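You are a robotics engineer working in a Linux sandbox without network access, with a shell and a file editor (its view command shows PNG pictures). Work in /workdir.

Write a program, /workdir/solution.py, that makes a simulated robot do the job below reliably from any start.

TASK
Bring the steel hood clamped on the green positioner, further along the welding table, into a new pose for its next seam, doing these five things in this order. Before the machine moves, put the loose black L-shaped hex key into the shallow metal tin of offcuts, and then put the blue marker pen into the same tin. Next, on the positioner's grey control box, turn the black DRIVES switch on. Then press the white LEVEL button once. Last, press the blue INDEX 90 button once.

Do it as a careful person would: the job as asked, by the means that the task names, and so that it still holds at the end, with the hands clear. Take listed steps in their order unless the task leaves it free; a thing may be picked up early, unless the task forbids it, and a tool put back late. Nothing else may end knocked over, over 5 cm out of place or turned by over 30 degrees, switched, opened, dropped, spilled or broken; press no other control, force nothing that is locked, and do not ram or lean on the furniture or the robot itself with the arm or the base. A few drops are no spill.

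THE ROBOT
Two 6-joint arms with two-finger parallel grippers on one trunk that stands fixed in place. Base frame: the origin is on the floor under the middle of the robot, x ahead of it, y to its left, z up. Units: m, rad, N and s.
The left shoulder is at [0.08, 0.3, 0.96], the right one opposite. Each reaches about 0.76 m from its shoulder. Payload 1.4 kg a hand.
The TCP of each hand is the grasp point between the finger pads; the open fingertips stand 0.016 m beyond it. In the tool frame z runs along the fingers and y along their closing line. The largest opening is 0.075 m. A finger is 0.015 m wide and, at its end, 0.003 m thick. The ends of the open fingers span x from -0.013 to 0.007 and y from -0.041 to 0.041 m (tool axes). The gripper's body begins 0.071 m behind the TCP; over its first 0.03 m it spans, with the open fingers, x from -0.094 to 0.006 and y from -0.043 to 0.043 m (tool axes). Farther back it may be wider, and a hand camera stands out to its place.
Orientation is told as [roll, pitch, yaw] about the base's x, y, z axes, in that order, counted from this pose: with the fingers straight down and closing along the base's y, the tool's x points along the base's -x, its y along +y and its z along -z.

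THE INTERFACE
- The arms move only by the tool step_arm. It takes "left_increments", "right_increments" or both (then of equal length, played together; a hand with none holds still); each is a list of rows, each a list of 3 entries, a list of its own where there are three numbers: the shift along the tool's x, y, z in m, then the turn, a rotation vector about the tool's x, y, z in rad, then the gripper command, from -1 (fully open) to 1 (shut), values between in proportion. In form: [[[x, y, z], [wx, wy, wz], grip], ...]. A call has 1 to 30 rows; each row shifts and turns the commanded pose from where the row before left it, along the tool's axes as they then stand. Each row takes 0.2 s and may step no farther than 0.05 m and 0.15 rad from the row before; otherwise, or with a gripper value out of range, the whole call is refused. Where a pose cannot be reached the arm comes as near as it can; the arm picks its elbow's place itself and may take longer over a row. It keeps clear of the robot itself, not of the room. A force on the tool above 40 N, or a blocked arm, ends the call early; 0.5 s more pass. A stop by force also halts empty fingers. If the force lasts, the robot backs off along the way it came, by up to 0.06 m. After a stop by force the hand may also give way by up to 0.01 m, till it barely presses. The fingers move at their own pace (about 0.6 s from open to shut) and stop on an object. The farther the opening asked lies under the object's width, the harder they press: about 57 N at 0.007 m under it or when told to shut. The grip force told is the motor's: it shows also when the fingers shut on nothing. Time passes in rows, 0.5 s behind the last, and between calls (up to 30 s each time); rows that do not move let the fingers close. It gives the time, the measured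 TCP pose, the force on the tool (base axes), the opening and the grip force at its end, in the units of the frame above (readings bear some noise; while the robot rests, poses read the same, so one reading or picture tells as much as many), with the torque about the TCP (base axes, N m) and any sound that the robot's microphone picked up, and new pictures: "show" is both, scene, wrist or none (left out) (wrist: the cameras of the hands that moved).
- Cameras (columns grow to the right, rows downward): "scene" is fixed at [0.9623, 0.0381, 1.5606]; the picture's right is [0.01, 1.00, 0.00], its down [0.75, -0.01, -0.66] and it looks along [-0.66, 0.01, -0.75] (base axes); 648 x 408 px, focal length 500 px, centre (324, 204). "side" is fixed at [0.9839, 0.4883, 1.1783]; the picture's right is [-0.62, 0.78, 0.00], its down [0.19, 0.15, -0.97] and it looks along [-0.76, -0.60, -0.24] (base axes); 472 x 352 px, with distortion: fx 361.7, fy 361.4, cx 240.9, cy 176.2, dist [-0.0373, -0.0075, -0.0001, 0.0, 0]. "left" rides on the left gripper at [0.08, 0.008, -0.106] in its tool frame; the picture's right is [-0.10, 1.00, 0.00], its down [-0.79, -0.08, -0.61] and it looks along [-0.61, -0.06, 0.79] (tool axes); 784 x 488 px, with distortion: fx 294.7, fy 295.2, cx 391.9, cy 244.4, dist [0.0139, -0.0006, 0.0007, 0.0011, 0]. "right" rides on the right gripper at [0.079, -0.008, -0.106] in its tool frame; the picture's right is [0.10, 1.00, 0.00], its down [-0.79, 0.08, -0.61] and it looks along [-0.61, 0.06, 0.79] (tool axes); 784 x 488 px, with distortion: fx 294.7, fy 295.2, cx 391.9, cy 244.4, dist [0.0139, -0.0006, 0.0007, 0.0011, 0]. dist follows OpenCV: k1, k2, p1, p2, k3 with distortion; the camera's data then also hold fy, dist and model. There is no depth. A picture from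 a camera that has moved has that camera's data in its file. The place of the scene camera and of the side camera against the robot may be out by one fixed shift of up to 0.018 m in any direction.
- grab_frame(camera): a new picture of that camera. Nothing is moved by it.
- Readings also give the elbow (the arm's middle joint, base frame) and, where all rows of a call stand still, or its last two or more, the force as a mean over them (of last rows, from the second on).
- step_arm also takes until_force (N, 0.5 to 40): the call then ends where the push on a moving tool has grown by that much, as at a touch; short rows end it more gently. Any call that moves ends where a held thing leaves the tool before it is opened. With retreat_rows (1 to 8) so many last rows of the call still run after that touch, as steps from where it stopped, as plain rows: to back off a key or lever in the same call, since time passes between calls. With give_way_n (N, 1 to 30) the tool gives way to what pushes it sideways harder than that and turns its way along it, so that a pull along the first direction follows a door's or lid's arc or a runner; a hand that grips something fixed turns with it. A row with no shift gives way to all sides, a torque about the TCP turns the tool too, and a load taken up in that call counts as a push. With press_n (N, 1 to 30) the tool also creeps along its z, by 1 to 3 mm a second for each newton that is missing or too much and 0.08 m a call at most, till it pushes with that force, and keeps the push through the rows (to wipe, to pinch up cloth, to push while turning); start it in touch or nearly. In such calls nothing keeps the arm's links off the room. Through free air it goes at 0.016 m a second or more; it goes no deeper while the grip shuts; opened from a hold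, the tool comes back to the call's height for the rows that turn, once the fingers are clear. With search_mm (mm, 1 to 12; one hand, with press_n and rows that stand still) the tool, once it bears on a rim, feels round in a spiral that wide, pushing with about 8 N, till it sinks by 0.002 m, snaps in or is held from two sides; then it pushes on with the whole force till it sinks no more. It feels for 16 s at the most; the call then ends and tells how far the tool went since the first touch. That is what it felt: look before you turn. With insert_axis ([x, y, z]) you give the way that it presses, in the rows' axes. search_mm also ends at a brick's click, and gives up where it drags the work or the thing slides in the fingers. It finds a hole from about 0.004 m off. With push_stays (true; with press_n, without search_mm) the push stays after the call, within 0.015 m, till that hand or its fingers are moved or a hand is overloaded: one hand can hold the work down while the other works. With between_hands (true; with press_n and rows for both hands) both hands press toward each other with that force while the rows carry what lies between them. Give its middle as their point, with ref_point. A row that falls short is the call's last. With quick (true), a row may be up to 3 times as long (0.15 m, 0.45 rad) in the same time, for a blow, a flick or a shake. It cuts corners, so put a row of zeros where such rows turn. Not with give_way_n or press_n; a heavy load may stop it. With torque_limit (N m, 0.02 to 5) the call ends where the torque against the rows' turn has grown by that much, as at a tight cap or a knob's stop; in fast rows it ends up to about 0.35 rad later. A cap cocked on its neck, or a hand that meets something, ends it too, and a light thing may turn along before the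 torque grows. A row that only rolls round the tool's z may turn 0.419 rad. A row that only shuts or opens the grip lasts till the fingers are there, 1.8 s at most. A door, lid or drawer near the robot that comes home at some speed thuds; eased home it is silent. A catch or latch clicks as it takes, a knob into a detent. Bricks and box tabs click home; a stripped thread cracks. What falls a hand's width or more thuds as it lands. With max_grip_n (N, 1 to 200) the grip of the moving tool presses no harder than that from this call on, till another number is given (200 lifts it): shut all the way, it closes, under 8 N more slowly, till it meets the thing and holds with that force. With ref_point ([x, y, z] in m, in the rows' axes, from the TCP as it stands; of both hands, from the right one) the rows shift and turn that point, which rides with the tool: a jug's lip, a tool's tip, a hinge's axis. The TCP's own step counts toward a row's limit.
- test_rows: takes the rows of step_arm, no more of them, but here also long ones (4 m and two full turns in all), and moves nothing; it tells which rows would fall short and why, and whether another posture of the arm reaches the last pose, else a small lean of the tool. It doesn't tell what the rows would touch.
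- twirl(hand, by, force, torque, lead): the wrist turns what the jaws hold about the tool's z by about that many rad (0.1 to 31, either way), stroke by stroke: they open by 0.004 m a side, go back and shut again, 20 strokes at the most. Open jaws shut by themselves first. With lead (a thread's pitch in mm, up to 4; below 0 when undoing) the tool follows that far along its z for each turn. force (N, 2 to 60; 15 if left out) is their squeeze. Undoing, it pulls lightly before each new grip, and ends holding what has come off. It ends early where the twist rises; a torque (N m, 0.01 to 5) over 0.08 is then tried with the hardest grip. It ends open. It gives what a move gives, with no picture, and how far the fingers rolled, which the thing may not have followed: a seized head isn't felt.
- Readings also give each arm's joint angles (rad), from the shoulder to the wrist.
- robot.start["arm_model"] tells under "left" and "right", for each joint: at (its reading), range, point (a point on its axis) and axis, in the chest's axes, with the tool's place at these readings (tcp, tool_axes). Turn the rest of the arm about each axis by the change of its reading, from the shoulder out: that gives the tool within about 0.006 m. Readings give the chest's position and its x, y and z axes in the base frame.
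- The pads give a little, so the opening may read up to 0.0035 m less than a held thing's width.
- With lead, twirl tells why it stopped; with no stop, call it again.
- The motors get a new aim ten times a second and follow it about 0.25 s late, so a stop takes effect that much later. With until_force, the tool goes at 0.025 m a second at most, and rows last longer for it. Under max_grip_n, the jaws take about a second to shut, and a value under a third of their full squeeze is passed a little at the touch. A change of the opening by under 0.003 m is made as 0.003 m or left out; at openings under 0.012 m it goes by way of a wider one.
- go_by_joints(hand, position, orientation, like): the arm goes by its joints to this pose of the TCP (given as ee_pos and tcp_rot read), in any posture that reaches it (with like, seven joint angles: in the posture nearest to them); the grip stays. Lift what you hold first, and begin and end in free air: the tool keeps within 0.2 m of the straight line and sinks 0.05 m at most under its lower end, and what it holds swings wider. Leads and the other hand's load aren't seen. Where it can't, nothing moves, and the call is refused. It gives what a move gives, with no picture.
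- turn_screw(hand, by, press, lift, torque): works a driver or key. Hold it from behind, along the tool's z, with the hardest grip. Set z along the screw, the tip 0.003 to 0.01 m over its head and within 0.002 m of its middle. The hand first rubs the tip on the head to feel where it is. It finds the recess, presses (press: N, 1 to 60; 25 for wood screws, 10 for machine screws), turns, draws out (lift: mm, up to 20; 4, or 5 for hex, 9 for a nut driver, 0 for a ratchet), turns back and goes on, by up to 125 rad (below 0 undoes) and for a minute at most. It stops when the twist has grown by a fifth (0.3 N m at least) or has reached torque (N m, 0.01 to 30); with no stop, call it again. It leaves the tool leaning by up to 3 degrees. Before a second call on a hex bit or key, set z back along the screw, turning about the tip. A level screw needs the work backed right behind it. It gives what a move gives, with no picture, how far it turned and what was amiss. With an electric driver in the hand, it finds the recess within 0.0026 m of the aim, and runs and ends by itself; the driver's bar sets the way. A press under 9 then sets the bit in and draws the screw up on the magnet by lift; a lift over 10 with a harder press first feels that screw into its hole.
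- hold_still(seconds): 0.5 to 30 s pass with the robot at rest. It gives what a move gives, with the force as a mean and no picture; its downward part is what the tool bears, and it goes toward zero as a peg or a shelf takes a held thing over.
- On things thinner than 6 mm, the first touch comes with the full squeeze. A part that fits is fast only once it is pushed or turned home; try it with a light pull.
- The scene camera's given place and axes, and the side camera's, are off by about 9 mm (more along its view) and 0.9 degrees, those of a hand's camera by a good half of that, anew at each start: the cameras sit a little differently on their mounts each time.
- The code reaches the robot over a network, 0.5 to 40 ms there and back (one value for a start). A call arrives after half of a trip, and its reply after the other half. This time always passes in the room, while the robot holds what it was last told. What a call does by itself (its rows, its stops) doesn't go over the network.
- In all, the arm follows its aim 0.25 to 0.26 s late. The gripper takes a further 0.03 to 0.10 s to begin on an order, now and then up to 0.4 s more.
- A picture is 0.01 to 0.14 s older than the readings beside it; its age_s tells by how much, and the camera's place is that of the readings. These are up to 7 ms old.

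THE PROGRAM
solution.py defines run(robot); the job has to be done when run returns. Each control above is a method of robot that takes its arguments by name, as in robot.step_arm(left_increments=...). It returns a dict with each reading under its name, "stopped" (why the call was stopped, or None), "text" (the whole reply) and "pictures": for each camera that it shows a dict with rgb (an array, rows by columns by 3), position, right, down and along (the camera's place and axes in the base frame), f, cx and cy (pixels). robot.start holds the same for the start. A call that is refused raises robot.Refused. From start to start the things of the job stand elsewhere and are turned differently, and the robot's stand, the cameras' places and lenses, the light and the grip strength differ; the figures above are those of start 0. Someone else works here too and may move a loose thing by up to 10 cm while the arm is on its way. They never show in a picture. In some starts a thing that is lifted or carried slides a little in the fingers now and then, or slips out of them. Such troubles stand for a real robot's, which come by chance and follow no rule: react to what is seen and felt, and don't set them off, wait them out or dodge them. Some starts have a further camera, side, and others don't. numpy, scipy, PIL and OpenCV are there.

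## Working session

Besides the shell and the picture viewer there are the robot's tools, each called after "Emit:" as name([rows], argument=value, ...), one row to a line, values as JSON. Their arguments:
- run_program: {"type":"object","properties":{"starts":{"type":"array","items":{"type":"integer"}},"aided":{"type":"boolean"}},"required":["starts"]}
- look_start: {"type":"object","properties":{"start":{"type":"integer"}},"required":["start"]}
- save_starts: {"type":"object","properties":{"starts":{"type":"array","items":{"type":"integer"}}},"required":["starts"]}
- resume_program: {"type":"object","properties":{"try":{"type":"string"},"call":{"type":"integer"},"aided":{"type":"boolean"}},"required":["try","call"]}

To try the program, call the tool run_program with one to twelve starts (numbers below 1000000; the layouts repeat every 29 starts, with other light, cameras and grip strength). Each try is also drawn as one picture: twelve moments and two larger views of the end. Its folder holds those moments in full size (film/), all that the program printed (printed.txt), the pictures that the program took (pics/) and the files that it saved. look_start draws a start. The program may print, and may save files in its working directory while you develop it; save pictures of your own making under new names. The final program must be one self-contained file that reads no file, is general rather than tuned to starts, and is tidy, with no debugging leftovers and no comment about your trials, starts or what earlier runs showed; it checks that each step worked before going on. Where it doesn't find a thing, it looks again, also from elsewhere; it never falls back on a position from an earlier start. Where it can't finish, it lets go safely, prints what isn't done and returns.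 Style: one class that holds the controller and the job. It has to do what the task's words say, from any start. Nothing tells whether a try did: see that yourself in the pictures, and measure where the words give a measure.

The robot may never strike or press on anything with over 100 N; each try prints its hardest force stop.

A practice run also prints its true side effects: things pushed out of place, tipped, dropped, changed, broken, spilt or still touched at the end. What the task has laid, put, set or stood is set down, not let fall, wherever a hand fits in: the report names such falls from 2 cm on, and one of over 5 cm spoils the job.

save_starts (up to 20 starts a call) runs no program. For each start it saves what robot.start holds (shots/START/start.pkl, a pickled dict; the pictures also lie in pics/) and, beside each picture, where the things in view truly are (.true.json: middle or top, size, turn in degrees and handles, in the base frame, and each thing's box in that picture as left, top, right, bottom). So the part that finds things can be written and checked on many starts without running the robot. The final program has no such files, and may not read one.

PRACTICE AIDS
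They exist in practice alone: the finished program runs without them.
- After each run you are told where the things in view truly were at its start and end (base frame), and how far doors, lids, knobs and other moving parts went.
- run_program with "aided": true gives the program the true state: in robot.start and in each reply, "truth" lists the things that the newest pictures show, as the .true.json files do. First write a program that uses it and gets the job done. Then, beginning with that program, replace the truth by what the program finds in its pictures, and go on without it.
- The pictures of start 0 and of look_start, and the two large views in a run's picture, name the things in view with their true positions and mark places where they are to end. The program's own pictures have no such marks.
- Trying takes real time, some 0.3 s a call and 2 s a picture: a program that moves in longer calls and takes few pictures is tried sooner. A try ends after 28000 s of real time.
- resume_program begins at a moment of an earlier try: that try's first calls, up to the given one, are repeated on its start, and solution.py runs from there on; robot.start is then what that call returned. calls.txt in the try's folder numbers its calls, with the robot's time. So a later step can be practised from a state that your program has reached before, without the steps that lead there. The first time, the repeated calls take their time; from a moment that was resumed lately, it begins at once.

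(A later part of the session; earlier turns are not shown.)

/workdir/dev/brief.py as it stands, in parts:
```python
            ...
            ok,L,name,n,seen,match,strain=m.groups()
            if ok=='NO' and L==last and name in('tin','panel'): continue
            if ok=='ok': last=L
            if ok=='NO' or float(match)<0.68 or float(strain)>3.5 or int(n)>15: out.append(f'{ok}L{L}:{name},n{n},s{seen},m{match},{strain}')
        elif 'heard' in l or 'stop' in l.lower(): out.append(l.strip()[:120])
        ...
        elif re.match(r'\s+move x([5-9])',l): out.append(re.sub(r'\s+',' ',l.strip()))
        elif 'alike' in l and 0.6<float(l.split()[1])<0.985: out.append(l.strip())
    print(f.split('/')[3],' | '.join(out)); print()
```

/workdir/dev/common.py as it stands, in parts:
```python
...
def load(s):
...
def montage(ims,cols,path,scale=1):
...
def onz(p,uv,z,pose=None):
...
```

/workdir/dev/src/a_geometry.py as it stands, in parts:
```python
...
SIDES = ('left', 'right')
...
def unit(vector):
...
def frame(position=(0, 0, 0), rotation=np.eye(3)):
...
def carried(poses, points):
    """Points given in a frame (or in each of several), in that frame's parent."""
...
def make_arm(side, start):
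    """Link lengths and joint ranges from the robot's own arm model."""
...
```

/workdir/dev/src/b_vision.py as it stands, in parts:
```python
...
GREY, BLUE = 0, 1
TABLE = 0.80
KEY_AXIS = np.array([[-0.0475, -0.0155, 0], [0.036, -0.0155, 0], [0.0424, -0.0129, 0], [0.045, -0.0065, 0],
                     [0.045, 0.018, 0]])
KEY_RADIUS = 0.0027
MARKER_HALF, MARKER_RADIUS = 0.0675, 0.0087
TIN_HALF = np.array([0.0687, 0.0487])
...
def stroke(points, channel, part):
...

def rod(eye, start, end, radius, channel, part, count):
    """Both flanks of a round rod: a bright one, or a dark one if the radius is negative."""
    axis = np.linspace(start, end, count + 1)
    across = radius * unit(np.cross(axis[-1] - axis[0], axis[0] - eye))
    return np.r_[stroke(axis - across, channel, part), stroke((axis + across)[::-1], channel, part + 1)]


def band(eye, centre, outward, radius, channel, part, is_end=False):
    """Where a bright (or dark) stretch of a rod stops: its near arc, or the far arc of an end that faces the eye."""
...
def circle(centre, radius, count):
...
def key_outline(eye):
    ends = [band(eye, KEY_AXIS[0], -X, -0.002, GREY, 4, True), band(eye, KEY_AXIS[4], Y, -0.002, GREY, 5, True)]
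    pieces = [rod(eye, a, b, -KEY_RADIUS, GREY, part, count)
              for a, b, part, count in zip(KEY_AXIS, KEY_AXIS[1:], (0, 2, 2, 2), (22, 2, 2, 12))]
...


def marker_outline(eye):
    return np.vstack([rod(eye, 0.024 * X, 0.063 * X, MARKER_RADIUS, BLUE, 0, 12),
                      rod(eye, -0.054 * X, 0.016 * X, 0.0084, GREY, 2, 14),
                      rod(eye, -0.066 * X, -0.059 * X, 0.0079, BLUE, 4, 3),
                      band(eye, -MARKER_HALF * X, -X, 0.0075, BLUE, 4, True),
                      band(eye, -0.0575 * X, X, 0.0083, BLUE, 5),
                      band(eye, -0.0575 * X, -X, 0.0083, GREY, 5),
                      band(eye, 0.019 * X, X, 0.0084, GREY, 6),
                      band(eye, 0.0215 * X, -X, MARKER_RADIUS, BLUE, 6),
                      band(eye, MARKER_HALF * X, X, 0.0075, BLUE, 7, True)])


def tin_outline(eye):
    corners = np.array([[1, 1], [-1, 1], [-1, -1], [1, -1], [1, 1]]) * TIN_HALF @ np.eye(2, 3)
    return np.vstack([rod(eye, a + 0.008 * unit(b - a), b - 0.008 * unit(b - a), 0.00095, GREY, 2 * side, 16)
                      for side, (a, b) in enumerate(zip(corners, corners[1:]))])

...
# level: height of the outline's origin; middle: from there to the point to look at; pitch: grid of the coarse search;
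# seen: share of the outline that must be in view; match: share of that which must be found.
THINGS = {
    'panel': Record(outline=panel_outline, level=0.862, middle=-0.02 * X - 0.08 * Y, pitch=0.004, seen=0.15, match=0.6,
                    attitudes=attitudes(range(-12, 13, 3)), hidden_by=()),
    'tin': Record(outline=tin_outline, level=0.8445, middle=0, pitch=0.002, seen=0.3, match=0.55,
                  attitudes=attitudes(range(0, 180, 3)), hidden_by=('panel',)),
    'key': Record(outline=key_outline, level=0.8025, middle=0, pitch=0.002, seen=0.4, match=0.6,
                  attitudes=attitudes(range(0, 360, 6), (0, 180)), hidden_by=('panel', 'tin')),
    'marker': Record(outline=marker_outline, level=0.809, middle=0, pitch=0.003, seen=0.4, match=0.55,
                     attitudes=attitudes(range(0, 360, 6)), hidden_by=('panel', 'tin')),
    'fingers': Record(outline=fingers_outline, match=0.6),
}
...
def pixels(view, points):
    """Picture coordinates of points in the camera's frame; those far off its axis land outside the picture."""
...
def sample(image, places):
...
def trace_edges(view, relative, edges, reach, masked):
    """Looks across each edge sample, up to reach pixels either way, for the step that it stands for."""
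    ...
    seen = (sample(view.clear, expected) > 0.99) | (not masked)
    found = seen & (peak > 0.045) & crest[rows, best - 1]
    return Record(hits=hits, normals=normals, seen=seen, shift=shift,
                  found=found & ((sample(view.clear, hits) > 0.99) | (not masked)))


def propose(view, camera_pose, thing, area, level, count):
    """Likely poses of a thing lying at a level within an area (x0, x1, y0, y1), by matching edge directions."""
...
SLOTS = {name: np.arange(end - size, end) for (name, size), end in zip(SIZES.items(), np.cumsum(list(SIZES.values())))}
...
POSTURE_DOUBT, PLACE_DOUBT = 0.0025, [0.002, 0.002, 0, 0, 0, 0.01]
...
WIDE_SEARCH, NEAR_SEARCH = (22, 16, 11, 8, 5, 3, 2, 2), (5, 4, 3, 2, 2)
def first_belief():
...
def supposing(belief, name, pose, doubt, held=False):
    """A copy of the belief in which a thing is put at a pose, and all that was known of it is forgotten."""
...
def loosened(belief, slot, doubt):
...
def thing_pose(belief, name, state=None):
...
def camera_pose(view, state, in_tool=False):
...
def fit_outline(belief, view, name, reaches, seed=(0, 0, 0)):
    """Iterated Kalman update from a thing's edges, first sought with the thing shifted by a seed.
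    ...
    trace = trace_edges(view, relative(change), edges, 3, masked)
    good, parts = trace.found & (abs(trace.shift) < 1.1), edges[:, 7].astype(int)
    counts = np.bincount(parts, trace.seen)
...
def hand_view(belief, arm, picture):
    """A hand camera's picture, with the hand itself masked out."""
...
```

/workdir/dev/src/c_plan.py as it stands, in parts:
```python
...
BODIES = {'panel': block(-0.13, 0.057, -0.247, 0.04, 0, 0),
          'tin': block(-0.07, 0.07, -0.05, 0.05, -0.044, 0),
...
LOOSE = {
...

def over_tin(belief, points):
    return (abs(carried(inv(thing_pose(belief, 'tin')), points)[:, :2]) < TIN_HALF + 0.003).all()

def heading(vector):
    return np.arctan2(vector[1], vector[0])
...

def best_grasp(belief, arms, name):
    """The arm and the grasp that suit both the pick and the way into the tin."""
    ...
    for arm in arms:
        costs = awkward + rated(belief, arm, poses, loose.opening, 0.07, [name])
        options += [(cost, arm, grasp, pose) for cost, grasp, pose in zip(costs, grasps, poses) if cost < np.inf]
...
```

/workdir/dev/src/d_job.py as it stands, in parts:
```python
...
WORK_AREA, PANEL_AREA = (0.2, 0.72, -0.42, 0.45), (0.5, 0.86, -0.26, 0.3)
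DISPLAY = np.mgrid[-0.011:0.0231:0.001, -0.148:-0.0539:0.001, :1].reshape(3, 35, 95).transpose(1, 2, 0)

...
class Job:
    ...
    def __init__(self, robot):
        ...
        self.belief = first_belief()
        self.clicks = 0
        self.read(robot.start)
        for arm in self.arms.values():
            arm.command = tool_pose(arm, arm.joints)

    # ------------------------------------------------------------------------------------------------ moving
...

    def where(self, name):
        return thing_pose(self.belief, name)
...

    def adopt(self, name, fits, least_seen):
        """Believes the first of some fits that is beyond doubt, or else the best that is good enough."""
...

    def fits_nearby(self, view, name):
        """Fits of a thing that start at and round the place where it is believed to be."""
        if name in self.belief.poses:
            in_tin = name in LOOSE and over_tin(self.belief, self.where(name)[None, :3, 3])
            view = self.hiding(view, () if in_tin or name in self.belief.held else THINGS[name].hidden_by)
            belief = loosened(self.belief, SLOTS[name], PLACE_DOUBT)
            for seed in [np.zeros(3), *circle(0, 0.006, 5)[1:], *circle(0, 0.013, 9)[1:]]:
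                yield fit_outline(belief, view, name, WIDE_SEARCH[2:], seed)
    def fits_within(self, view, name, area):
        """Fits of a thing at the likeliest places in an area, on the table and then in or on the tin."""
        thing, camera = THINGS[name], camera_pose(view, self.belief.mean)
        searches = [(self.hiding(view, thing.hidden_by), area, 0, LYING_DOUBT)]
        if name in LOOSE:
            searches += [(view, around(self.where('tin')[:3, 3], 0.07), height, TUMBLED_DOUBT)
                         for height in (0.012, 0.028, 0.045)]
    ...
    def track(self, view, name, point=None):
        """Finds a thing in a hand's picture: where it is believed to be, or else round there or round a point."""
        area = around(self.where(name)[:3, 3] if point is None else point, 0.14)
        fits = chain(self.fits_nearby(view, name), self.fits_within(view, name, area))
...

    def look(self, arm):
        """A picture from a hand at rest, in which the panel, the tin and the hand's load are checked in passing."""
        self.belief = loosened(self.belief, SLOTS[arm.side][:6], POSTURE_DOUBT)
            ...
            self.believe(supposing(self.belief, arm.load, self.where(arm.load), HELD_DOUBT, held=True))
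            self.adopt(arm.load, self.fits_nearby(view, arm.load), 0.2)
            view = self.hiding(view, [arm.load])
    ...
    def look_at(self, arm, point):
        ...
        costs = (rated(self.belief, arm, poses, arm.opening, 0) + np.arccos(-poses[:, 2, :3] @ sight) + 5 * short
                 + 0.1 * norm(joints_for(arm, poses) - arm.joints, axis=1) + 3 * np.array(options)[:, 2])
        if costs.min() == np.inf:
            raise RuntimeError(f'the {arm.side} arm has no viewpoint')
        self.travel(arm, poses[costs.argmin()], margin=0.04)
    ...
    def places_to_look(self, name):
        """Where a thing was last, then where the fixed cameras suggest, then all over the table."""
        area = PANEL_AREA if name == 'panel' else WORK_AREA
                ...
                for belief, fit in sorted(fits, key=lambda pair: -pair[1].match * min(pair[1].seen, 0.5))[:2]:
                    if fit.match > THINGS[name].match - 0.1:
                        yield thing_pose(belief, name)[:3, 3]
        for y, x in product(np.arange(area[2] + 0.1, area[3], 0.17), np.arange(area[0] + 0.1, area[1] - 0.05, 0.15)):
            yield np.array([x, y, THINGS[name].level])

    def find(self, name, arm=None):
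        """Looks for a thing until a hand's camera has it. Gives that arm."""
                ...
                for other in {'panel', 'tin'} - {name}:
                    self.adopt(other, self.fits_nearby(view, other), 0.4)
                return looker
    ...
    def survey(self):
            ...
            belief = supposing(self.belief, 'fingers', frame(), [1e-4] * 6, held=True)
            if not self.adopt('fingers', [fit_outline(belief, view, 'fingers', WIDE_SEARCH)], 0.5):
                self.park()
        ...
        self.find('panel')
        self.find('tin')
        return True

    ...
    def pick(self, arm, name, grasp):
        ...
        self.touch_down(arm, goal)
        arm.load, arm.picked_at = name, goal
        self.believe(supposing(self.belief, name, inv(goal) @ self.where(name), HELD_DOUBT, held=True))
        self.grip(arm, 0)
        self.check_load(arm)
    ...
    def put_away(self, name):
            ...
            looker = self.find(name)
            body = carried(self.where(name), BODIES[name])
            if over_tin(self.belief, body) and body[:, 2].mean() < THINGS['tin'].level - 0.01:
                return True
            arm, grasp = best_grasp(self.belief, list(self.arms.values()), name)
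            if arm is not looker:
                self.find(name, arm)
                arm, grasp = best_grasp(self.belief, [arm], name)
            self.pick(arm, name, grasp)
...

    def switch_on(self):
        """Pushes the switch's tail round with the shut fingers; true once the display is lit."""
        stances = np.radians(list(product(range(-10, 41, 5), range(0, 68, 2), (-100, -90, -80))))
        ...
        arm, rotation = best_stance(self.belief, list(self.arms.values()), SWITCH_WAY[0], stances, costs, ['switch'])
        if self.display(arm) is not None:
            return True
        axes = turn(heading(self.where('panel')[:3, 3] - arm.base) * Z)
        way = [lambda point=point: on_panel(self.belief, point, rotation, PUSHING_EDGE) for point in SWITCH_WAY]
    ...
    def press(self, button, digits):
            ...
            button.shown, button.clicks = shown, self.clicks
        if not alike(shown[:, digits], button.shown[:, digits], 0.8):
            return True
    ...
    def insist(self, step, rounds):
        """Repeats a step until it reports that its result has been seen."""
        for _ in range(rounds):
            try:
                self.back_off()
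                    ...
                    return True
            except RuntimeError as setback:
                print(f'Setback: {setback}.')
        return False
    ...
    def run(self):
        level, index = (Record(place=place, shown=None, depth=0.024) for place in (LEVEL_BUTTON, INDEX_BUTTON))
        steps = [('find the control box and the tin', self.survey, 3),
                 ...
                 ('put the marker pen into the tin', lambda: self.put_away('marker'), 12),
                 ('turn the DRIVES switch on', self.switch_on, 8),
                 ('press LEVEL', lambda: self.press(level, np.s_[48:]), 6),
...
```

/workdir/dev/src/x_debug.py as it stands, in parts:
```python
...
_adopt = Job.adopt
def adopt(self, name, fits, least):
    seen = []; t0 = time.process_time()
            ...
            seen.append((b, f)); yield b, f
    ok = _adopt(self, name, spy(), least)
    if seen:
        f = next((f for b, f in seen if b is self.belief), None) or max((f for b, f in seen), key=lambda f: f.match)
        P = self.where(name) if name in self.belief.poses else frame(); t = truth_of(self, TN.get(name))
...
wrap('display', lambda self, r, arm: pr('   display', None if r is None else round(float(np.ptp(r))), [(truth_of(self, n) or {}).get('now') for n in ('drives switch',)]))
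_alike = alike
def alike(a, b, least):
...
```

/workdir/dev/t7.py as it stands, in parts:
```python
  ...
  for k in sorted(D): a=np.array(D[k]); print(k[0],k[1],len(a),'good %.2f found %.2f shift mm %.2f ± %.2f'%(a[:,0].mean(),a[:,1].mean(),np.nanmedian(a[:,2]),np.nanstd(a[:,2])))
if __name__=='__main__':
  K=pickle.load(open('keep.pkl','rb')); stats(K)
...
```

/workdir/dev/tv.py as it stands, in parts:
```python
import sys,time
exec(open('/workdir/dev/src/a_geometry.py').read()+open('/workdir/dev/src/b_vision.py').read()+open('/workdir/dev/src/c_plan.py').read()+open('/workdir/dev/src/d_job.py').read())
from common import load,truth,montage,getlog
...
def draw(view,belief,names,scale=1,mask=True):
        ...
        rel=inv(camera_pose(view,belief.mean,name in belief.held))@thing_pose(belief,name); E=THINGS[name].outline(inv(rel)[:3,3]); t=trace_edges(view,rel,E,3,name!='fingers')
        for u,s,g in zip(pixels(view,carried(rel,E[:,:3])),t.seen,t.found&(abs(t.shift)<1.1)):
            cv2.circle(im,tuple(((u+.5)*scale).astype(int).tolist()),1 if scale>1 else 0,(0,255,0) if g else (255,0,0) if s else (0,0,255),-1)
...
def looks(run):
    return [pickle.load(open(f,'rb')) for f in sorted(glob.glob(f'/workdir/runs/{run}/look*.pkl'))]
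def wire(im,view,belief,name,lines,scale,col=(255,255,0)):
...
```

View /workdir/dev/z.png

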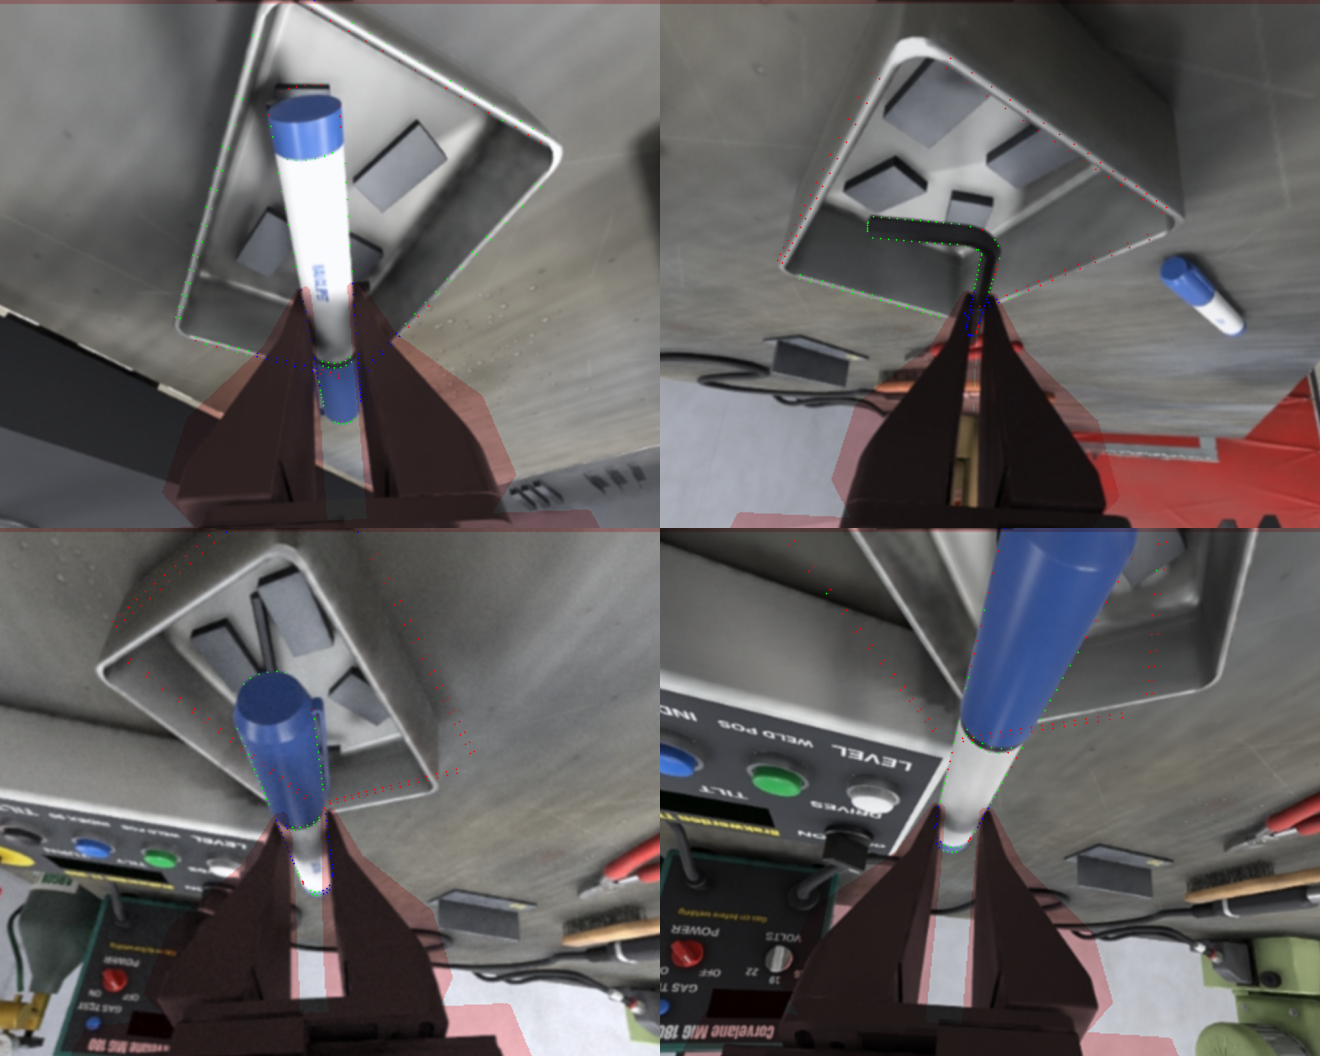

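```bash
cd /workdir/dev; python - <<'E'
p='src/b_vision.py'; s=open(p).read()
s=s.replace('''def rod(eye, start, end, radius, channel, part, count):
    """Both flanks of a round rod: a bright one, or a dark one if the radius is negative."""''','''def rod(eye, start, end, radius, channel, parts, count):
    """Both flanks of a round rod: a bright one, or a dark one if the radius is negative."""''')
s=s.replace("return np.r_[stroke(axis - across, channel, part), stroke((axis + across)[::-1], channel, part + 1)]","return np.r_[stroke(axis - across, channel, parts[0]), stroke((axis + across)[::-1], channel, parts[1])]")
s=s.replace("pieces = [rod(eye, a, b, -KEY_RADIUS, GREY, part, count)","pieces = [rod(eye, a, b, -KEY_RADIUS, GREY, (part, part + 1), count)")
old=s[s.index("def marker_outline"):s.index("def tin_outline")]
s=s.replace(old,'''def marker_outline(eye):
    return np.vstack([rod(eye, 0.024 * X, 0.063 * X, MARKER_RADIUS, BLUE, (0, 1), 16),
                      rod(eye, -0.054 * X, 0.016 * X, 0.0084, GREY, (0, 1), 12),
                      rod(eye, -0.066 * X, -0.059 * X, 0.0079, BLUE, (2, 2), 3),
                      band(eye, -MARKER_HALF * X, -X, 0.0075, BLUE, 2, True),
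                      band(eye, -0.0575 * X, X, 0.0083, BLUE, 3),
                      band(eye, -0.0575 * X, -X, 0.0083, GREY, 3),
                      band(eye, 0.019 * X, X, 0.0084, GREY, 4),
                      band(eye, 0.0215 * X, -X, MARKER_RADIUS, BLUE, 4),
                      band(eye, MARKER_HALF * X, X, 0.0075, BLUE, 5, True)])


''')
s=s.replace("0.00095, GREY, 2 * side, 16)","0.00095, GREY, (side, side), 16)")
s=s.replace('''    return Record(hits=hits, normals=normals, seen=seen, shift=shift,
''','''    return Record(hits=hits, normals=normals, seen=seen, close=abs(shift) < 0.8 + TOLM * view.focal[0] / points[:, 2],
''')
s=s.replace("good, parts = trace.found & (abs(trace.shift) < 1.1), edges[:, 7].astype(int)","good, parts = trace.found & trace.close, edges[:, 7].astype(int)")
s=s.replace("TABLE = 0.80\n","TABLE = 0.80\nTOLM = 0.0006\n")
open(p,'w').write(s)
s=open('tv.py').read().replace("t.found&(abs(t.shift)<1.1)","t.found&t.close"); open('tv.py','w').write(s)
E
cat > ev.py <<'E'
# true/false fit statistics over recorded looks
from tv import *
import sys,os
from multiprocessing import Pool
class Fake(Job):
    def __init__(s,L): s.belief=L.belief; s.arms={L.camera:L.arm}
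def right(name,P,t):
    if t is None: return False
    d=norm(P[:2,3]-t['centre'][:2])
    if name=='panel': return d<.035
    y=(np.degrees(heading(P[:3,0]))-t['yaw']); y=abs((y+90)%180-90) if name=='tin' else abs((y+180)%360-180)
    return d<.025 and y<12
def one(a):
    run,n,names=a; out=[]
    try: L=getlook(run,n); nxt=getlook(run,n+1)
    except FileNotFoundError: return out
    if L.arm is None or n<4: return out
    j=Fake(L); j.belief=L.belief if L.arm.has_seen else nxt.belief; L.arm.has_seen=True
    view=j.hiding(L.view,[h for h in j.belief.held if h!='fingers'])
    if 'tin' not in j.belief.poses: return out
    cam=camera_pose(view,j.belief.mean); d=cam[:3,:3]@unit(np.array([0,-.25,1.])); 
    if d[2]>-.5: return out
    spot=cam[:3,3]+d*(0.81-cam[2,3])/d[2]
    for name in names:
        if name in j.belief.held: continue
        t=L.T.get(TN[name]); fits=list(j.fits_within(view,name,around(spot,.14)))
        if t and name in nxt.belief.poses and name not in nxt.belief.held:
            j2=Fake(nxt); j2.arms={}; v2=j2.hiding(view,() if name in LOOSE and over_tin(nxt.belief,thing_pose(nxt.belief,name)[None,:3,3]) else THINGS[name].hidden_by)
            b,f=fit_outline(loosened(nxt.belief,SLOTS[name],PLACE_DOUBT),v2,name,WIDE_SEARCH[2:])
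            if right(name,thing_pose(b,name),t) and norm(nxt.belief.mean[SLOTS[name]]-L.belief.mean[SLOTS[name]])>1e-9: out.append((run,n,name,'T',f.seen,f.match,t['centre'][2]))
        for b,f in fits:
            if f.match>0.3 and not right(name,thing_pose(b,name),t): out.append((run,n,name,'F',f.seen,f.match,thing_pose(b,name)[2,3]))
    return out
if __name__=='__main__':
    names=sys.argv[1].split(','); jobs=[]
    for pre in sys.argv[2:]:
        for d in sorted(glob.glob(f'/workdir/runs/{pre}*')):
            jobs+=[(os.path.basename(d),n+1,names) for n in range(len(glob.glob(d+'/look*.pkl')))]
    cv2.setNumThreads(1)
    R=sum(Pool(2).map(one,jobs,4),[]); pickle.dump(R,open('ev.pkl','wb'))
    sh=lambda r:'%s/%d s%.2f m%.2f'%(r[0].replace('_start','.'),r[1],r[4],r[5])+('*' if r[6]>.8115 and r[2] in LOOSE else '')
    for name in names:
        T=sorted([r for r in R if r[2]==name and r[3]=='T' and r[4]>.55],key=lambda r:r[5]); F=sorted([r for r in R if r[2]==name and r[3]=='F'],key=lambda r:-r[5])
        print(name,'true n',len(T),'median %.2f'%np.median([r[5] for r in T]),'worst:',', '.join(map(sh,T[:6])))
        for lo,hi in ((.75,1.1),(.55,.75),(.35,.55)): print('   false seen>%.2f:'%lo,', '.join(map(sh,[r for r in F if lo<=r[4]<hi][:5])))
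E
export OMP_NUM_THREADS=1 OPENBLAS_NUM_THREADS=1; time python ev.py key,marker,tin 013 014
```

```text
key true n 60 median 0.44 worst: 014.9/51 s0.59 m0.00*, 014.9/52 s0.61 m0.00*, 014.9/53 s0.60 m0.00*, 014.9/54 s0.59 m0.00*, 014.9/55 s0.59 m0.00*, 014.9/58 s0.59 m0.00*
   false seen>0.75: 014.6/51 s0.82 m0.71*, 014.6/50 s0.84 m0.69*, 014.6/50 s0.82 m0.69*, 014.17/17 s1.00 m0.68*, 014.6/51 s0.78 m0.68*
   false seen>0.55: 014.9/21 s0.69 m0.78*, 014.9/27 s0.64 m0.69, 014.9/29 s0.62 m0.68, 014.9/39 s0.60 m0.65, 014.9/38 s0.57 m0.64
   false seen>0.35: 014.5/39 s0.38 m0.83, 014.6/38 s0.43 m0.80, 013.0/9 s0.51 m0.78*, 014.6/32 s0.44 m0.76, 013.0/30 s0.42 m0.74
marker true n 36 median 0.82 worst: 014.9/57 s0.55 m0.21*, 014.9/56 s0.56 m0.28*, 014.9/49 s0.64 m0.37*, 014.9/50 s0.55 m0.39*, 014.9/51 s0.55 m0.39*, 014.9/52 s0.55 m0.40*
   false seen>0.75: 014.5/42 s0.77 m0.64*, 014.17/16 s0.84 m0.54, 013.0/21 s0.77 m0.47, 014.9/33 s1.00 m0.43*, 014.6/19 s0.93 m0.43
   false seen>0.55: 014.9/32 s0.55 m0.76*, 014.9/32 s0.55 m0.73*, 014.5/42 s0.70 m0.67*, 014.17/9 s0.67 m0.52*, 014.9/15 s0.62 m0.51
   false seen>0.35: 014.17/17 s0.45 m0.84, 014.9/33 s0.54 m0.81*, 014.6/50 s0.47 m0.63*, 014.5/37 s0.45 m0.63, 014.9/33 s0.54 m0.57*
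tin true n 61 median 0.99 worst: 014.9/12 s0.97 m0.64, 014.6/43 s0.69 m0.83, 014.9/33 s0.74 m0.87, 014.17/10 s1.00 m0.88, 014.9/11 s1.00 m0.88, 014.6/11 s0.80 m0.90
   false seen>0.75: 014.17/14 s0.75 m0.76, 014.9/24 s0.85 m0.50, 014.9/24 s0.85 m0.50, 014.9/26 s0.77 m0.46, 014.9/22 s0.77 m0.43
   false seen>0.55: 014.17/17 s0.58 m0.92, 014.17/17 s0.62 m0.82, 014.6/16 s0.57 m0.75, 014.6/15 s0.60 m0.69, 014.5/15 s0.73 m0.68
   false seen>0.35: 014.9/22 s0.54 m0.86, 014.9/25 s0.55 m0.85, 014.17/20 s0.53 m0.84, 014.9/26 s0.53 m0.79, 014.17/21 s0.54 m0.71
real	4m13.352s
user	8m18.607s
sys	0m3.214s
```

```bash
cd /workdir/dev; python - <<'E'
s=open('ev.py').read()
s=s.replace("""if right(name,thing_pose(b,name),t) and norm(nxt.belief.mean[SLOTS[name]]-L.belief.mean[SLOTS[name]])>1e-9: out.append((run,n,name,'T',f.seen,f.match,t['centre'][2]))""",
"""if right(name,thing_pose(b,name),t) and f'ok L{n} {name} ' in open(f'/workdir/runs/{run}/trace.txt').read(): out.append((run,n,name,'T',f.seen,f.match,t['centre'][2],f.dump))""")
s=s.replace("f.seen,f.match,thing_pose(b,name)[2,3]))","f.seen,f.match,thing_pose(b,name)[2,3],f.dump))")
s=s.replace("class Fake(Job):","""import tv
_fit=tv.fit_outline
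def fit_outline(belief,view,name,reaches,seed=(0,0,0)):
    b,f=_fit(belief,view,name,reaches,seed); f.dump=None
    if f.match>0.3:
        rel=inv(camera_pose(view,b.mean))@thing_pose(b,name); E=THINGS[name].outline(inv(rel)[:3,3]); t=trace_edges(view,rel,E,3,True)
        P=carried(rel,E[:,:3]); u=pixels(view,P); off=np.arange(-6,6.1,.5)
        pr=sample(view.channels,u[:,None]+off[:,None]*t.normals[:,None])[np.arange(len(E)),:,E[:,6].astype(int)]
        f.dump=dict(E=E[:,6:],seen=t.seen,found=t.found,depth=P[:,2],prof=pr,bright=sample(view.brightness,u),u=u,shift=((t.hits-u)*t.normals).sum(1))
    return b,f
tv.fit_outline=fit_outline
class Fake(Job):""")
open('ev.py','w').write(s)
E
export OMP_NUM_THREADS=1 OPENBLAS_NUM_THREADS=1; time python ev.py key,marker,tin 013 014 | grep true
cat > ev2.py <<'E'
from tv import *
R=[r for r in pickle.load(open('ev.pkl','rb')) if r[7]]
for name in ('key','marker','tin'):
  for kind in 'TF':
    S=[r for r in R if r[2]==name and r[3]==kind and r[4]>.6 and (kind=='T' or r[5]>.45)]
    for ch in (0,1) if name=='marker' else (0,):
        v=[]
        for r in S:
            d=r[7]; p=d['prof']/d['bright'][:,None]; rise=(p[:,2:]-p[:,:-2])[:,8:15].max(1); m=d['seen']&(d['E'][:,0]==ch)
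            if m.sum()>5: v.append(np.percentile(rise[m],[25,50]))
        print(name,kind,ch,len(v),'q25:',np.percentile(v,[0,10,50,90,100],axis=0)[:,0].round(2),'q50:',np.percentile(v,[0,10,50,90,100],axis=0)[:,1].round(2))
E
python ev2.py
```

```text
key true n 18 median 0.96 worst: 014.5/28 s1.00 m0.70, 014.6/12 s0.84 m0.78, 014.5/29 s1.00 m0.81, 014.6/11 s1.00 m0.83, 014.9/10 s1.00 m0.83, 014.9/11 s1.00 m0.89
marker true n 19 median 0.83 worst: 014.17/22 s1.00 m0.70*, 014.9/30 s1.00 m0.71*, 014.6/20 s0.88 m0.71, 014.6/19 s1.00 m0.72, 014.9/18 s1.00 m0.72, 013.0/19 s1.00 m0.76
tin true n 42 median 1.00 worst: 014.6/11 s0.80 m0.90, 014.17/21 s0.83 m0.92, 014.6/24 s0.85 m0.93, 014.9/18 s0.80 m0.93, 014.9/15 s0.91 m0.94, 013.0/11 s0.55 m0.95
key T 0 18 q25: [0.09 0.13 0.23 0.28 0.3 ] q50: [0.16 0.21 0.29 0.34 0.36]
key F 0 125 q25: [0.   0.04 0.06 0.11 0.18] q50: [0.06 0.07 0.12 0.22 0.25]
marker T 0 19 q25: [0.   0.12 0.26 0.32 0.33] q50: [0.21 0.23 0.28 0.35 0.36]
marker T 1 19 q25: [0.04 0.09 0.13 0.16 0.18] q50: [0.13 0.14 0.18 0.19 0.2 ]
marker F 0 9 q25: [-0.01 -0.    0.07  0.17  0.18] q50: [0.   0.   0.26 0.3  0.33]
marker F 1 9 q25: [0.   0.01 0.04 0.16 0.16] q50: [0.07 0.08 0.14 0.2  0.2 ]
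tin T 0 41 q25: [0.15 0.17 0.22 0.29 0.33] q50: [0.18 0.21 0.27 0.34 0.38]
tin F 0 33 q25: [0.   0.01 0.01 0.03 0.14] q50: [0.08 0.15 0.25 0.29 0.33]
real	4m16.699s
user	8m23.740s
sys	0m2.939s
/workdir/dev/ev2.py:9: RuntimeWarning: divide by zero encountered in divide
  d=r[7]; p=d['prof']/d['bright'][:,None]; rise=(p[:,2:]-p[:,:-2])[:,8:15].max(1); m=d['seen']&(d['E'][:,0]==ch)
/workdir/dev/ev2.py:9: RuntimeWarning: invalid value encountered in divide
  d=r[7]; p=d['prof']/d['bright'][:,None]; rise=(p[:,2:]-p[:,:-2])[:,8:15].max(1); m=d['seen']&(d['E'][:,0]==ch)
/workdir/dev/ev2.py:9: RuntimeWarning: invalid value encountered in subtract
  d=r[7]; p=d['prof']/d['bright'][:,None]; rise=(p[:,2:]-p[:,:-2])[:,8:15].max(1); m=d['seen']&(d['E'][:,0]==ch)
```

```bash
cd /workdir/dev; cat > ev2.py <<'E'
from tv import *
np.seterr(all='ignore')
R=[r for r in pickle.load(open('ev.pkl','rb')) if r[7]]
def score(d,typ,tol,base,w):
    p=d['prof']/(d['bright'][:,None]+1); k=np.clip(np.round(d['shift']*2).astype(int)+12,base,24-base); i=np.arange(len(k))
    step=p[i,k+base]-p[i,k-base]
    good=d['found']*(abs(d['shift'])<tol[0]+tol[1]*295/d['depth'])*np.clip(step/typ,0,1); parts=d['E'][:,1].astype(int)
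    counts=np.bincount(parts,d['seen']); sh=np.sort(np.bincount(parts,good)[counts>=4]/counts[counts>=4])
    return (1-w)*good.sum()/max(counts.sum(),1)+w*sh[:len(sh)//3+1].mean()
for name in ('key','marker','tin'):
  for typ,base in ((.01,1),(.15,1),(.2,1),(.3,3),(.4,3),(.5,3)):
    out=[]
    for tol,w in (((1.1,0),.5),((.8,.0006),.5),((.8,.0006),.3),((1.,.001),.5)):
        T=[score(r[7],typ,tol,base,w) for r in R if r[2]==name and r[3]=='T' and r[4]>.6]
        F=[score(r[7],typ,tol,base,w) for r in R if r[2]==name and r[3]=='F' and r[4]>.7]
        out.append('T %.2f %.2f F %.2f %.2f'%(min(T),np.median(T),*np.sort(F)[[-1,-4]]))
    print(name,typ,base,' | '.join(out))
E
python ev2.py
```

```text
key 0.01 1 T 0.70 0.90 F 0.64 0.62 | T 0.70 0.96 F 0.71 0.69 | T 0.74 0.97 F 0.74 0.73 | T 0.70 1.00 F 0.85 0.80
key 0.15 1 T 0.67 0.88 F 0.55 0.53 | T 0.67 0.96 F 0.59 0.56 | T 0.71 0.96 F 0.64 0.63 | T 0.67 0.98 F 0.64 0.62
key 0.2 1 T 0.58 0.87 F 0.53 0.49 | T 0.59 0.93 F 0.56 0.55 | T 0.66 0.94 F 0.63 0.60 | T 0.59 0.96 F 0.61 0.60
key 0.3 3 T 0.61 0.89 F 0.56 0.54 | T 0.61 0.95 F 0.60 0.57 | T 0.66 0.95 F 0.65 0.64 | T 0.61 0.97 F 0.66 0.62
key 0.4 3 T 0.55 0.87 F 0.53 0.50 | T 0.55 0.93 F 0.58 0.55 | T 0.61 0.93 F 0.64 0.59 | T 0.55 0.94 F 0.63 0.61
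key 0.5 3 T 0.48 0.80 F 0.51 0.47 | T 0.48 0.85 F 0.55 0.53 | T 0.54 0.87 F 0.63 0.57 | T 0.48 0.87 F 0.60 0.59
marker 0.01 1 T 0.65 0.81 F 0.66 0.43 | T 0.70 0.83 F 0.67 0.50 | T 0.72 0.85 F 0.69 0.55 | T 0.71 0.89 F 0.69 0.54
marker 0.15 1 T 0.63 0.75 F 0.62 0.41 | T 0.64 0.78 F 0.64 0.48 | T 0.67 0.81 F 0.64 0.51 | T 0.67 0.82 F 0.65 0.48
marker 0.2 1 T 0.58 0.70 F 0.54 0.39 | T 0.58 0.71 F 0.56 0.43 | T 0.61 0.74 F 0.56 0.46 | T 0.63 0.74 F 0.57 0.43
marker 0.3 3 T 0.64 0.80 F 0.64 0.43 | T 0.67 0.81 F 0.66 0.50 | T 0.70 0.83 F 0.67 0.54 | T 0.69 0.84 F 0.67 0.52
marker 0.4 3 T 0.62 0.74 F 0.62 0.41 | T 0.64 0.77 F 0.63 0.48 | T 0.67 0.80 F 0.64 0.51 | T 0.67 0.80 F 0.65 0.48
marker 0.5 3 T 0.59 0.70 F 0.57 0.38 | T 0.59 0.71 F 0.58 0.44 | T 0.62 0.74 F 0.59 0.47 | T 0.64 0.72 F 0.59 0.44
tin 0.01 1 T 0.74 0.97 F 0.70 0.55 | T 0.90 1.00 F 0.76 0.55 | T 0.91 1.00 F 0.76 0.59 | T 0.90 1.00 F 0.82 0.55
tin 0.15 1 T 0.69 0.93 F 0.68 0.52 | T 0.86 0.98 F 0.71 0.52 | T 0.87 0.98 F 0.72 0.57 | T 0.87 0.98 F 0.74 0.52
tin 0.2 1 T 0.62 0.89 F 0.67 0.50 | T 0.77 0.95 F 0.70 0.50 | T 0.79 0.96 F 0.71 0.55 | T 0.77 0.95 F 0.72 0.51
tin 0.3 3 T 0.68 0.90 F 0.68 0.54 | T 0.82 0.96 F 0.70 0.54 | T 0.83 0.96 F 0.71 0.58 | T 0.82 0.96 F 0.73 0.54
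tin 0.4 3 T 0.62 0.85 F 0.67 0.49 | T 0.75 0.92 F 0.69 0.49 | T 0.79 0.93 F 0.70 0.53 | T 0.75 0.92 F 0.72 0.51
tin 0.5 3 T 0.56 0.78 F 0.66 0.45 | T 0.67 0.86 F 0.68 0.46 | T 0.71 0.88 F 0.69 0.51 | T 0.67 0.86 F 0.70 0.49
```

```bash
cd /workdir/dev; cat >> ev2.py <<'E'
print()
import copy
for mp in ([0,1,2,3,4,5],[0,0,1,1,2,3],[0,1,2,2,3,4],[0,0,1,1,0,1],[0,1,2,2,3,3]):
    def sc(r):
        d=dict(r[7]); d['E']=np.c_[d['E'][:,0],np.array(mp)[d['E'][:,1].astype(int)]]; return score(d,.15,(.8,.0006),1,.5)
    T=sorted(sc(r) for r in R if r[2]=='key' and r[3]=='T' and r[4]>.6)
    F=sorted(((sc(r),r[0][-2:],r[1],r[6]>.805) for r in R if r[2]=='key' and r[3]=='F' and r[4]>.7),reverse=True)
    print(mp,np.round(T[:4],2),[('%.2f'%f[0],*f[1:]) for f in F[:3]],'table:',['%.2f'%f[0] for f in F if not f[3]][:4])
E
python ev2.py | tail -5
```

```text
[0, 1, 2, 3, 4, 5] [0.67 0.71 0.75 0.76] [('0.59', 't5', 28, np.True_), ('0.58', 't5', 28, np.True_), ('0.56', '17', 17, np.True_)] table: ['0.51', '0.48', '0.46', '0.45']
[0, 0, 1, 1, 2, 3] [0.65 0.65 0.73 0.79] [('0.68', '17', 10, np.False_), ('0.65', 't5', 28, np.True_), ('0.64', 't5', 28, np.True_)] table: ['0.68', '0.54', '0.52', '0.43']
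[0, 1, 2, 2, 3, 4] [0.61 0.65 0.71 0.76] [('0.68', '17', 10, np.False_), ('0.64', 't9', 21, np.True_), ('0.63', 't9', 21, np.True_)] table: ['0.68', '0.54', '0.49', '0.43']
[0, 0, 1, 1, 0, 1] [0.67 0.77 0.78 0.8 ] [('0.68', 't5', 28, np.True_), ('0.68', 't5', 28, np.True_), ('0.66', '17', 17, np.True_)] table: ['0.60', '0.57', '0.56', '0.55']
[0, 1, 2, 2, 3, 3] [0.71 0.72 0.76 0.81] [('0.68', '17', 10, np.False_), ('0.64', '17', 22, np.True_), ('0.64', 't9', 21, np.True_)] table: ['0.68', '0.52', '0.51', '0.49']
```

```bash
cd /workdir/dev; cat > t14.py <<'E'
from tv import *
from common import onz
L=getlook('014_start5',8); print('cylinder foot',onz(L.picture,[(80,118)],0.0), 'table corner',onz(L.picture,[(470,222)],0.8))
ims=[]
for run,n in [('014_start5',11),('014_start5',18),('014_start5',23),('014_start5',26)]:
    L=getlook(run,n); im=L.picture['rgb'].copy(); cv2.putText(im,f'{n} {np.round(L.picture["position"],2)}',(5,20),0,.7,(255,255,0),2); ims.append(im)
montage(ims,2,'z.png',.7)
E
python t14.py
```

```text
cylinder foot [[ 1.416 -0.19   0.   ]] table corner [[ 0.2887 -0.1621  0.8   ]]
```

View /workdir/dev/z.png

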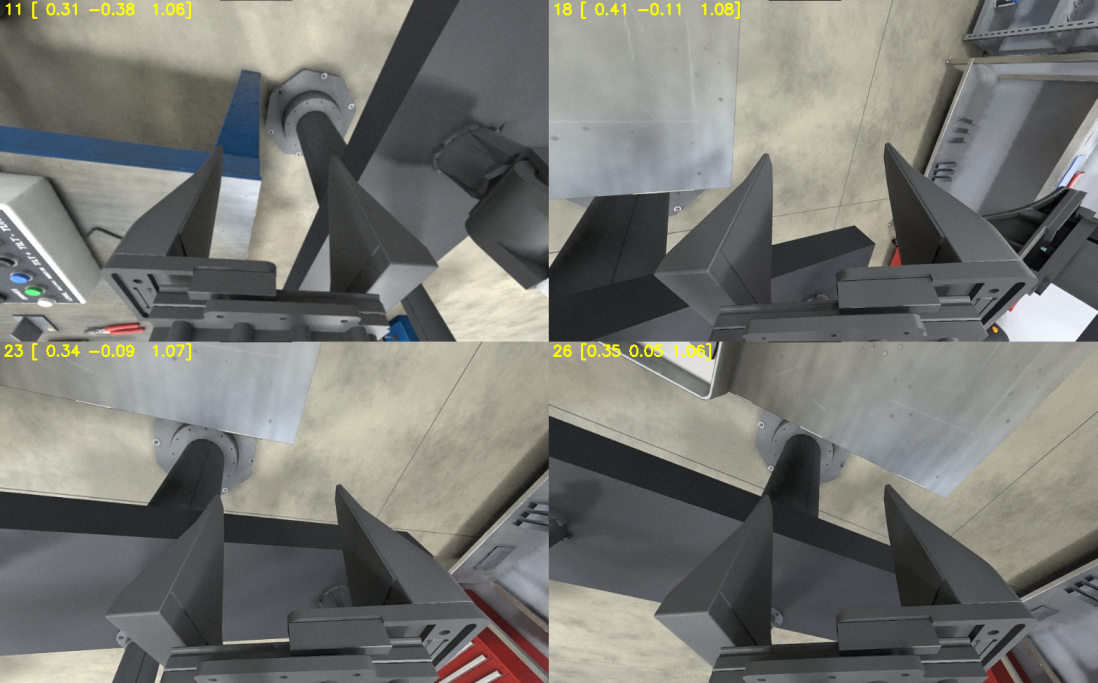

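```bash
cd /workdir/dev; python - <<'E'
def sub(s,a,b):
    assert s.count(a)==1,(s.count(a),a); return s.replace(a,b)
def between(s,a,b,new):
    i=s.index(a); j=s.index(b,i); return s[:i]+new+s[j:]
p='src/b_vision.py'; s=open(p).read()
s=sub(s,"TOLM = 0.0006\n","")
s=between(s,"    found = seen & (peak > 0.045)","def propose",'''    found = seen & (peak > 0.045) & crest[rows, best - 1] & ((sample(view.clear, hits) > 0.99) | (not masked))
    close = abs(shift) < 0.8 + 0.0006 * view.focal[0] / points[:, 2]
    return Record(hits=hits, normals=normals, seen=seen, found=found, good=found * close * np.minimum(peak / 0.15, 1))


''')
s=sub(s,"good, parts = trace.found & trace.close, edges[:, 7].astype(int)","good, parts = trace.good, edges[:, 7].astype(int)")
s=sub(s,"pitch=0.004, seen=0.15, match=0.6,","pitch=0.004, seen=0.3, match=0.6,")
s=sub(s,"pitch=0.002, seen=0.3, match=0.55,","pitch=0.002, seen=0.7, match=0.7,")
s=sub(s,"pitch=0.002, seen=0.4, match=0.6,","pitch=0.002, seen=0.7, match=0.62,")
s=sub(s,"pitch=0.003, seen=0.4, match=0.55,","pitch=0.003, seen=0.7, match=0.55,")
s=sub(s,"'fingers': Record(outline=fingers_outline, match=0.6),","'fingers': Record(outline=fingers_outline),")
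s=sub(s,"# seen: share of the outline that must be in view; match: share of that which must be found.","# seen: share of the outline that must be in view to find the thing afresh; match: how well that must then match.")
open(p,'w').write(s)

p='src/c_plan.py'; s=open(p).read()
s=between(s,"def over_tin","def heading",'''def over_tin(belief, points, margin=0):
    return (abs(carried(inv(thing_pose(belief, 'tin')), points)[:, :2]) < TIN_HALF + margin).all()


def lies_in_tin(belief, name):
    body = carried(thing_pose(belief, name), BODIES[name])
    return over_tin(belief, body, 0.013) and body[:, 2].mean() < THINGS['tin'].level - 0.009


''')
s=sub(s,"def best_grasp(belief, arms, name):","def best_grasp(belief, arms, name, scatter):")
s=sub(s,"costs = awkward + rated(belief, arm, poses, loose.opening, 0.07, [name])","costs = awkward + rated(belief, arm, poses, loose.opening, 0.07, [name]) + scatter(len(poses))")
open(p,'w').write(s)

p='src/d_job.py'; s=open(p).read()
s=sub(s,"        self.clicks = 0\n","        self.clicks = self.setbacks = 0\n        self.lifted = set()\n        self.chance = np.random.default_rng(0)\n")
s=sub(s,"    def where(self, name):",'''    def scatter(self, count):
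        """Random extra costs after a setback, so that the next attempt differs from the last."""
        return 0.4 * min(self.setbacks, 3) * self.chance.random(count)

    def where(self, name):''')
s=between(s,"    def adopt(self","    def fits_nearby",'''    def adopt(self, fits, least_match, least_seen):
        """Believes the first of some fits that is beyond doubt, or else the best that is good enough."""
        best = None
        for belief, fit in fits:
            if fit.match > least_match and fit.seen > least_seen and fit.strain < 5:
                least_match, best = fit.match, belief
                if fit.match > 0.8:
                    break
        if best:
            self.believe(best)
        return bool(best)

''')
s=sub(s,"    def fits_nearby(self, view, name):","    def fits_nearby(self, view, name, seeds=SEEDS):")
s=sub(s,"for seed in [np.zeros(3), *circle(0, 0.006, 5)[1:], *circle(0, 0.013, 9)[1:]]:","for seed in seeds:")
s=sub(s,"DISPLAY = ","SEEDS = [np.zeros(3), *circle(0, 0.006, 5)[1:], *circle(0, 0.013, 9)[1:]]\nDISPLAY = ")
s=sub(s,"in_tin = name in LOOSE and over_tin(self.belief, self.where(name)[None, :3, 3])","in_tin = name in self.lifted and over_tin(self.belief, self.where(name)[None, :3, 3])")
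s=sub(s,"on the table and then in or on the tin.","on the table and, once it was lifted, in the tin.")
s=sub(s,"        if name in LOOSE:\n            searches +=","        if name in self.lifted:\n            searches +=")
s=between(s,"        area = around(self.where(name)[:3, 3] if point","    def look(self",'''        thing, before = THINGS[name], self.belief
        if not self.adopt(self.fits_nearby(view, name), thing.match - 0.1, thing.seen / 2):
            area = around(self.where(name)[:3, 3] if point is None else point, 0.14)
            if not self.adopt(self.fits_within(view, name, area), thing.match, thing.seen):
                return False
            if name in before.poses:
                # If the arm's own errors explain the shift, the thing has stayed put and the arm is corrected.
                afresh, shift = self.belief, (self.where(name) - thing_pose(before, name))[:3, 3]
                self.believe(before)
                if not self.adopt(self.fits_nearby(view, name, [shift]), thing.match, thing.seen):
                    self.believe(afresh)
        view.arm.has_seen = True
        return True

''')
s=sub(s,"A picture from a hand at rest, in which the panel, the tin and the hand's load are checked in passing.","A picture from a hand at rest, in which the lie of the hand's load is measured and the load masked out.")
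s=sub(s,"self.adopt(arm.load, self.fits_nearby(view, arm.load), 0.2)","self.adopt(self.fits_nearby(view, arm.load), 0.5, 0.12)")
s=sub(s,"+ 3 * np.array(options)[:, 2])\n","+ 3 * np.array(options)[:, 2]\n                 + self.scatter(len(poses)) / 2)\n")
s=between(s,"        for y, x in product(np.arange(area[2]","    def find(self",'''        grid = product(np.arange(area[0] + 0.1, area[1] - 0.05, 0.12), np.arange(area[2] + 0.1, area[3], 0.13))
        hidden = (self.where('panel') @ [-0.2, -0.1, 0, 1])[:2] if 'panel' in self.belief.poses else (0.65, 0)
        for point in sorted(grid, key=lambda point: norm(np.subtract(point, hidden))):
            yield np.array([*point, THINGS[name].level])

''')
s=sub(s,"Where a thing was last, then where the fixed cameras suggest, then all over the table.","Where a thing was last, where the fixed cameras suggest, then all over, from behind the box outward.")
s=sub(s,"if fit.match > THINGS[name].match - 0.1:","if fit.match > 0.45:")
s=sub(s,"self.adopt(other, self.fits_nearby(view, other), 0.4)","self.adopt(self.fits_nearby(view, other, SEEDS[:6]), 0.75, 0.3)")
s=sub(s,"self.adopt('fingers', [fit_outline(belief, view, 'fingers', WIDE_SEARCH)], 0.5)","self.adopt([fit_outline(belief, view, 'fingers', WIDE_SEARCH)], 0.5, 0)")
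s=sub(s,"        self.find('tin')\n","        for arm in self.arms.values():\n            self.find('tin', arm)\n")
s=sub(s,"        arm.load, arm.picked_at = name, goal\n","        arm.load, arm.picked_at = name, goal\n        self.lifted.add(name)\n")
s=between(s,"            body = carried(self.where(name), BODIES[name])","            arm, grasp = best_grasp",'''            if lies_in_tin(self.belief, name):
                return True
''')
s=sub(s,"list(self.arms.values()), name)","self.arms.values(), name, self.scatter)")
s=sub(s,"best_grasp(self.belief, [arm], name)","best_grasp(self.belief, [arm], name, self.scatter)")
s=sub(s,'''        for _ in range(rounds):
            try:''','''        self.setbacks = 0
        for _ in range(rounds):
            try:''')
s=sub(s,"            except RuntimeError as setback:\n","            except (RuntimeError, self.robot.Refused) as setback:\n                self.setbacks += 1\n")
s=sub(s,'''    def switch_on(self):
        """Pushes the switch's tail round with the shut fingers; true once the display is lit."""''','''    def switch_on(self, switch):
        """Pushes the switch's tail round with the shut fingers; true once it is home and the display is lit."""''')
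s=sub(s,'''        if self.display(arm) is not None:
            return True
''','''        was_lit, switch.lit = switch.lit, self.display(arm) is not None
        if switch.lit and (was_lit or self.clicks > switch.clicks):
            return True
        switch.clicks = self.clicks
''')
s=sub(s,"        level, index = (Record","        switch = Record(lit=False, clicks=0)\n        level, index = (Record")
s=sub(s,"self.switch_on, 8)","lambda: self.switch_on(switch), 8)")
s=sub(s,"button.shown[:, digits], 0.8)","button.shown[:, digits], 0.85)")
open(p,'w').write(s)

p='src/x_debug.py'; s=open(p).read()
s=sub(s,"def adopt(self, name, fits, least):","""_fit = fit_outline
def fit_outline(belief, view, name, *a, **k):
    b, f = _fit(belief, view, name, *a, **k); f.name = name; return b, f
def adopt(self, fits, *least):""")
s=sub(s,"ok = _adopt(self, name, spy(), least)\n    if seen:\n","ok = _adopt(self, spy(), *least)\n    if seen and (ok or least[0] != 0.75):\n        name = seen[0][1].name\n")
s=sub(s,"_alike = alike","""_ptp = np.ptp
def ptp(a, *r, **k):
    if getattr(a, 'shape', 0) == (35, 95): pr('   ptp %.0f' % _ptp(a))
    return _ptp(a, *r, **k)
np.ptp = ptp
_alike = alike""")
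open(p,'w').write(s)
s=open('tv.py').read().replace("t.found&t.close","t.good>.5"); open('tv.py','w').write(s)
s=open('brief.py').read().replace("            if ok=='NO' and L==last and name in('tin','panel'): continue\n","").replace("float(match)<0.68","float(match)<0.66").replace("        elif 'alike'","        elif 'ptp' in l and 35<float(l.split()[1])<150: out.append(l.strip())\n        elif 'alike'"); open('brief.py','w').write(s)
E
cat > t15.py <<'E'
from tv import *
ms=[]
for s in range(29):
    d=load(s); b=first_belief()
    for h in SIDES:
        a=make_arm(h,d); read(a,d); v=hand_view(b,a,d['pictures'][h])
        ms.append(fit_outline(supposing(b,'fingers',frame(),[1e-4]*6,held=True),v,'fingers',WIDE_SEARCH)[1].match)
print(np.sort(ms)[:8].round(2),np.median(ms))
E
python t15.py; ./mk.sh x_debug.py
```

```text
[0.77 0.78 0.82 0.91 0.92 0.92 0.93 0.93] 0.9760739115377267
```

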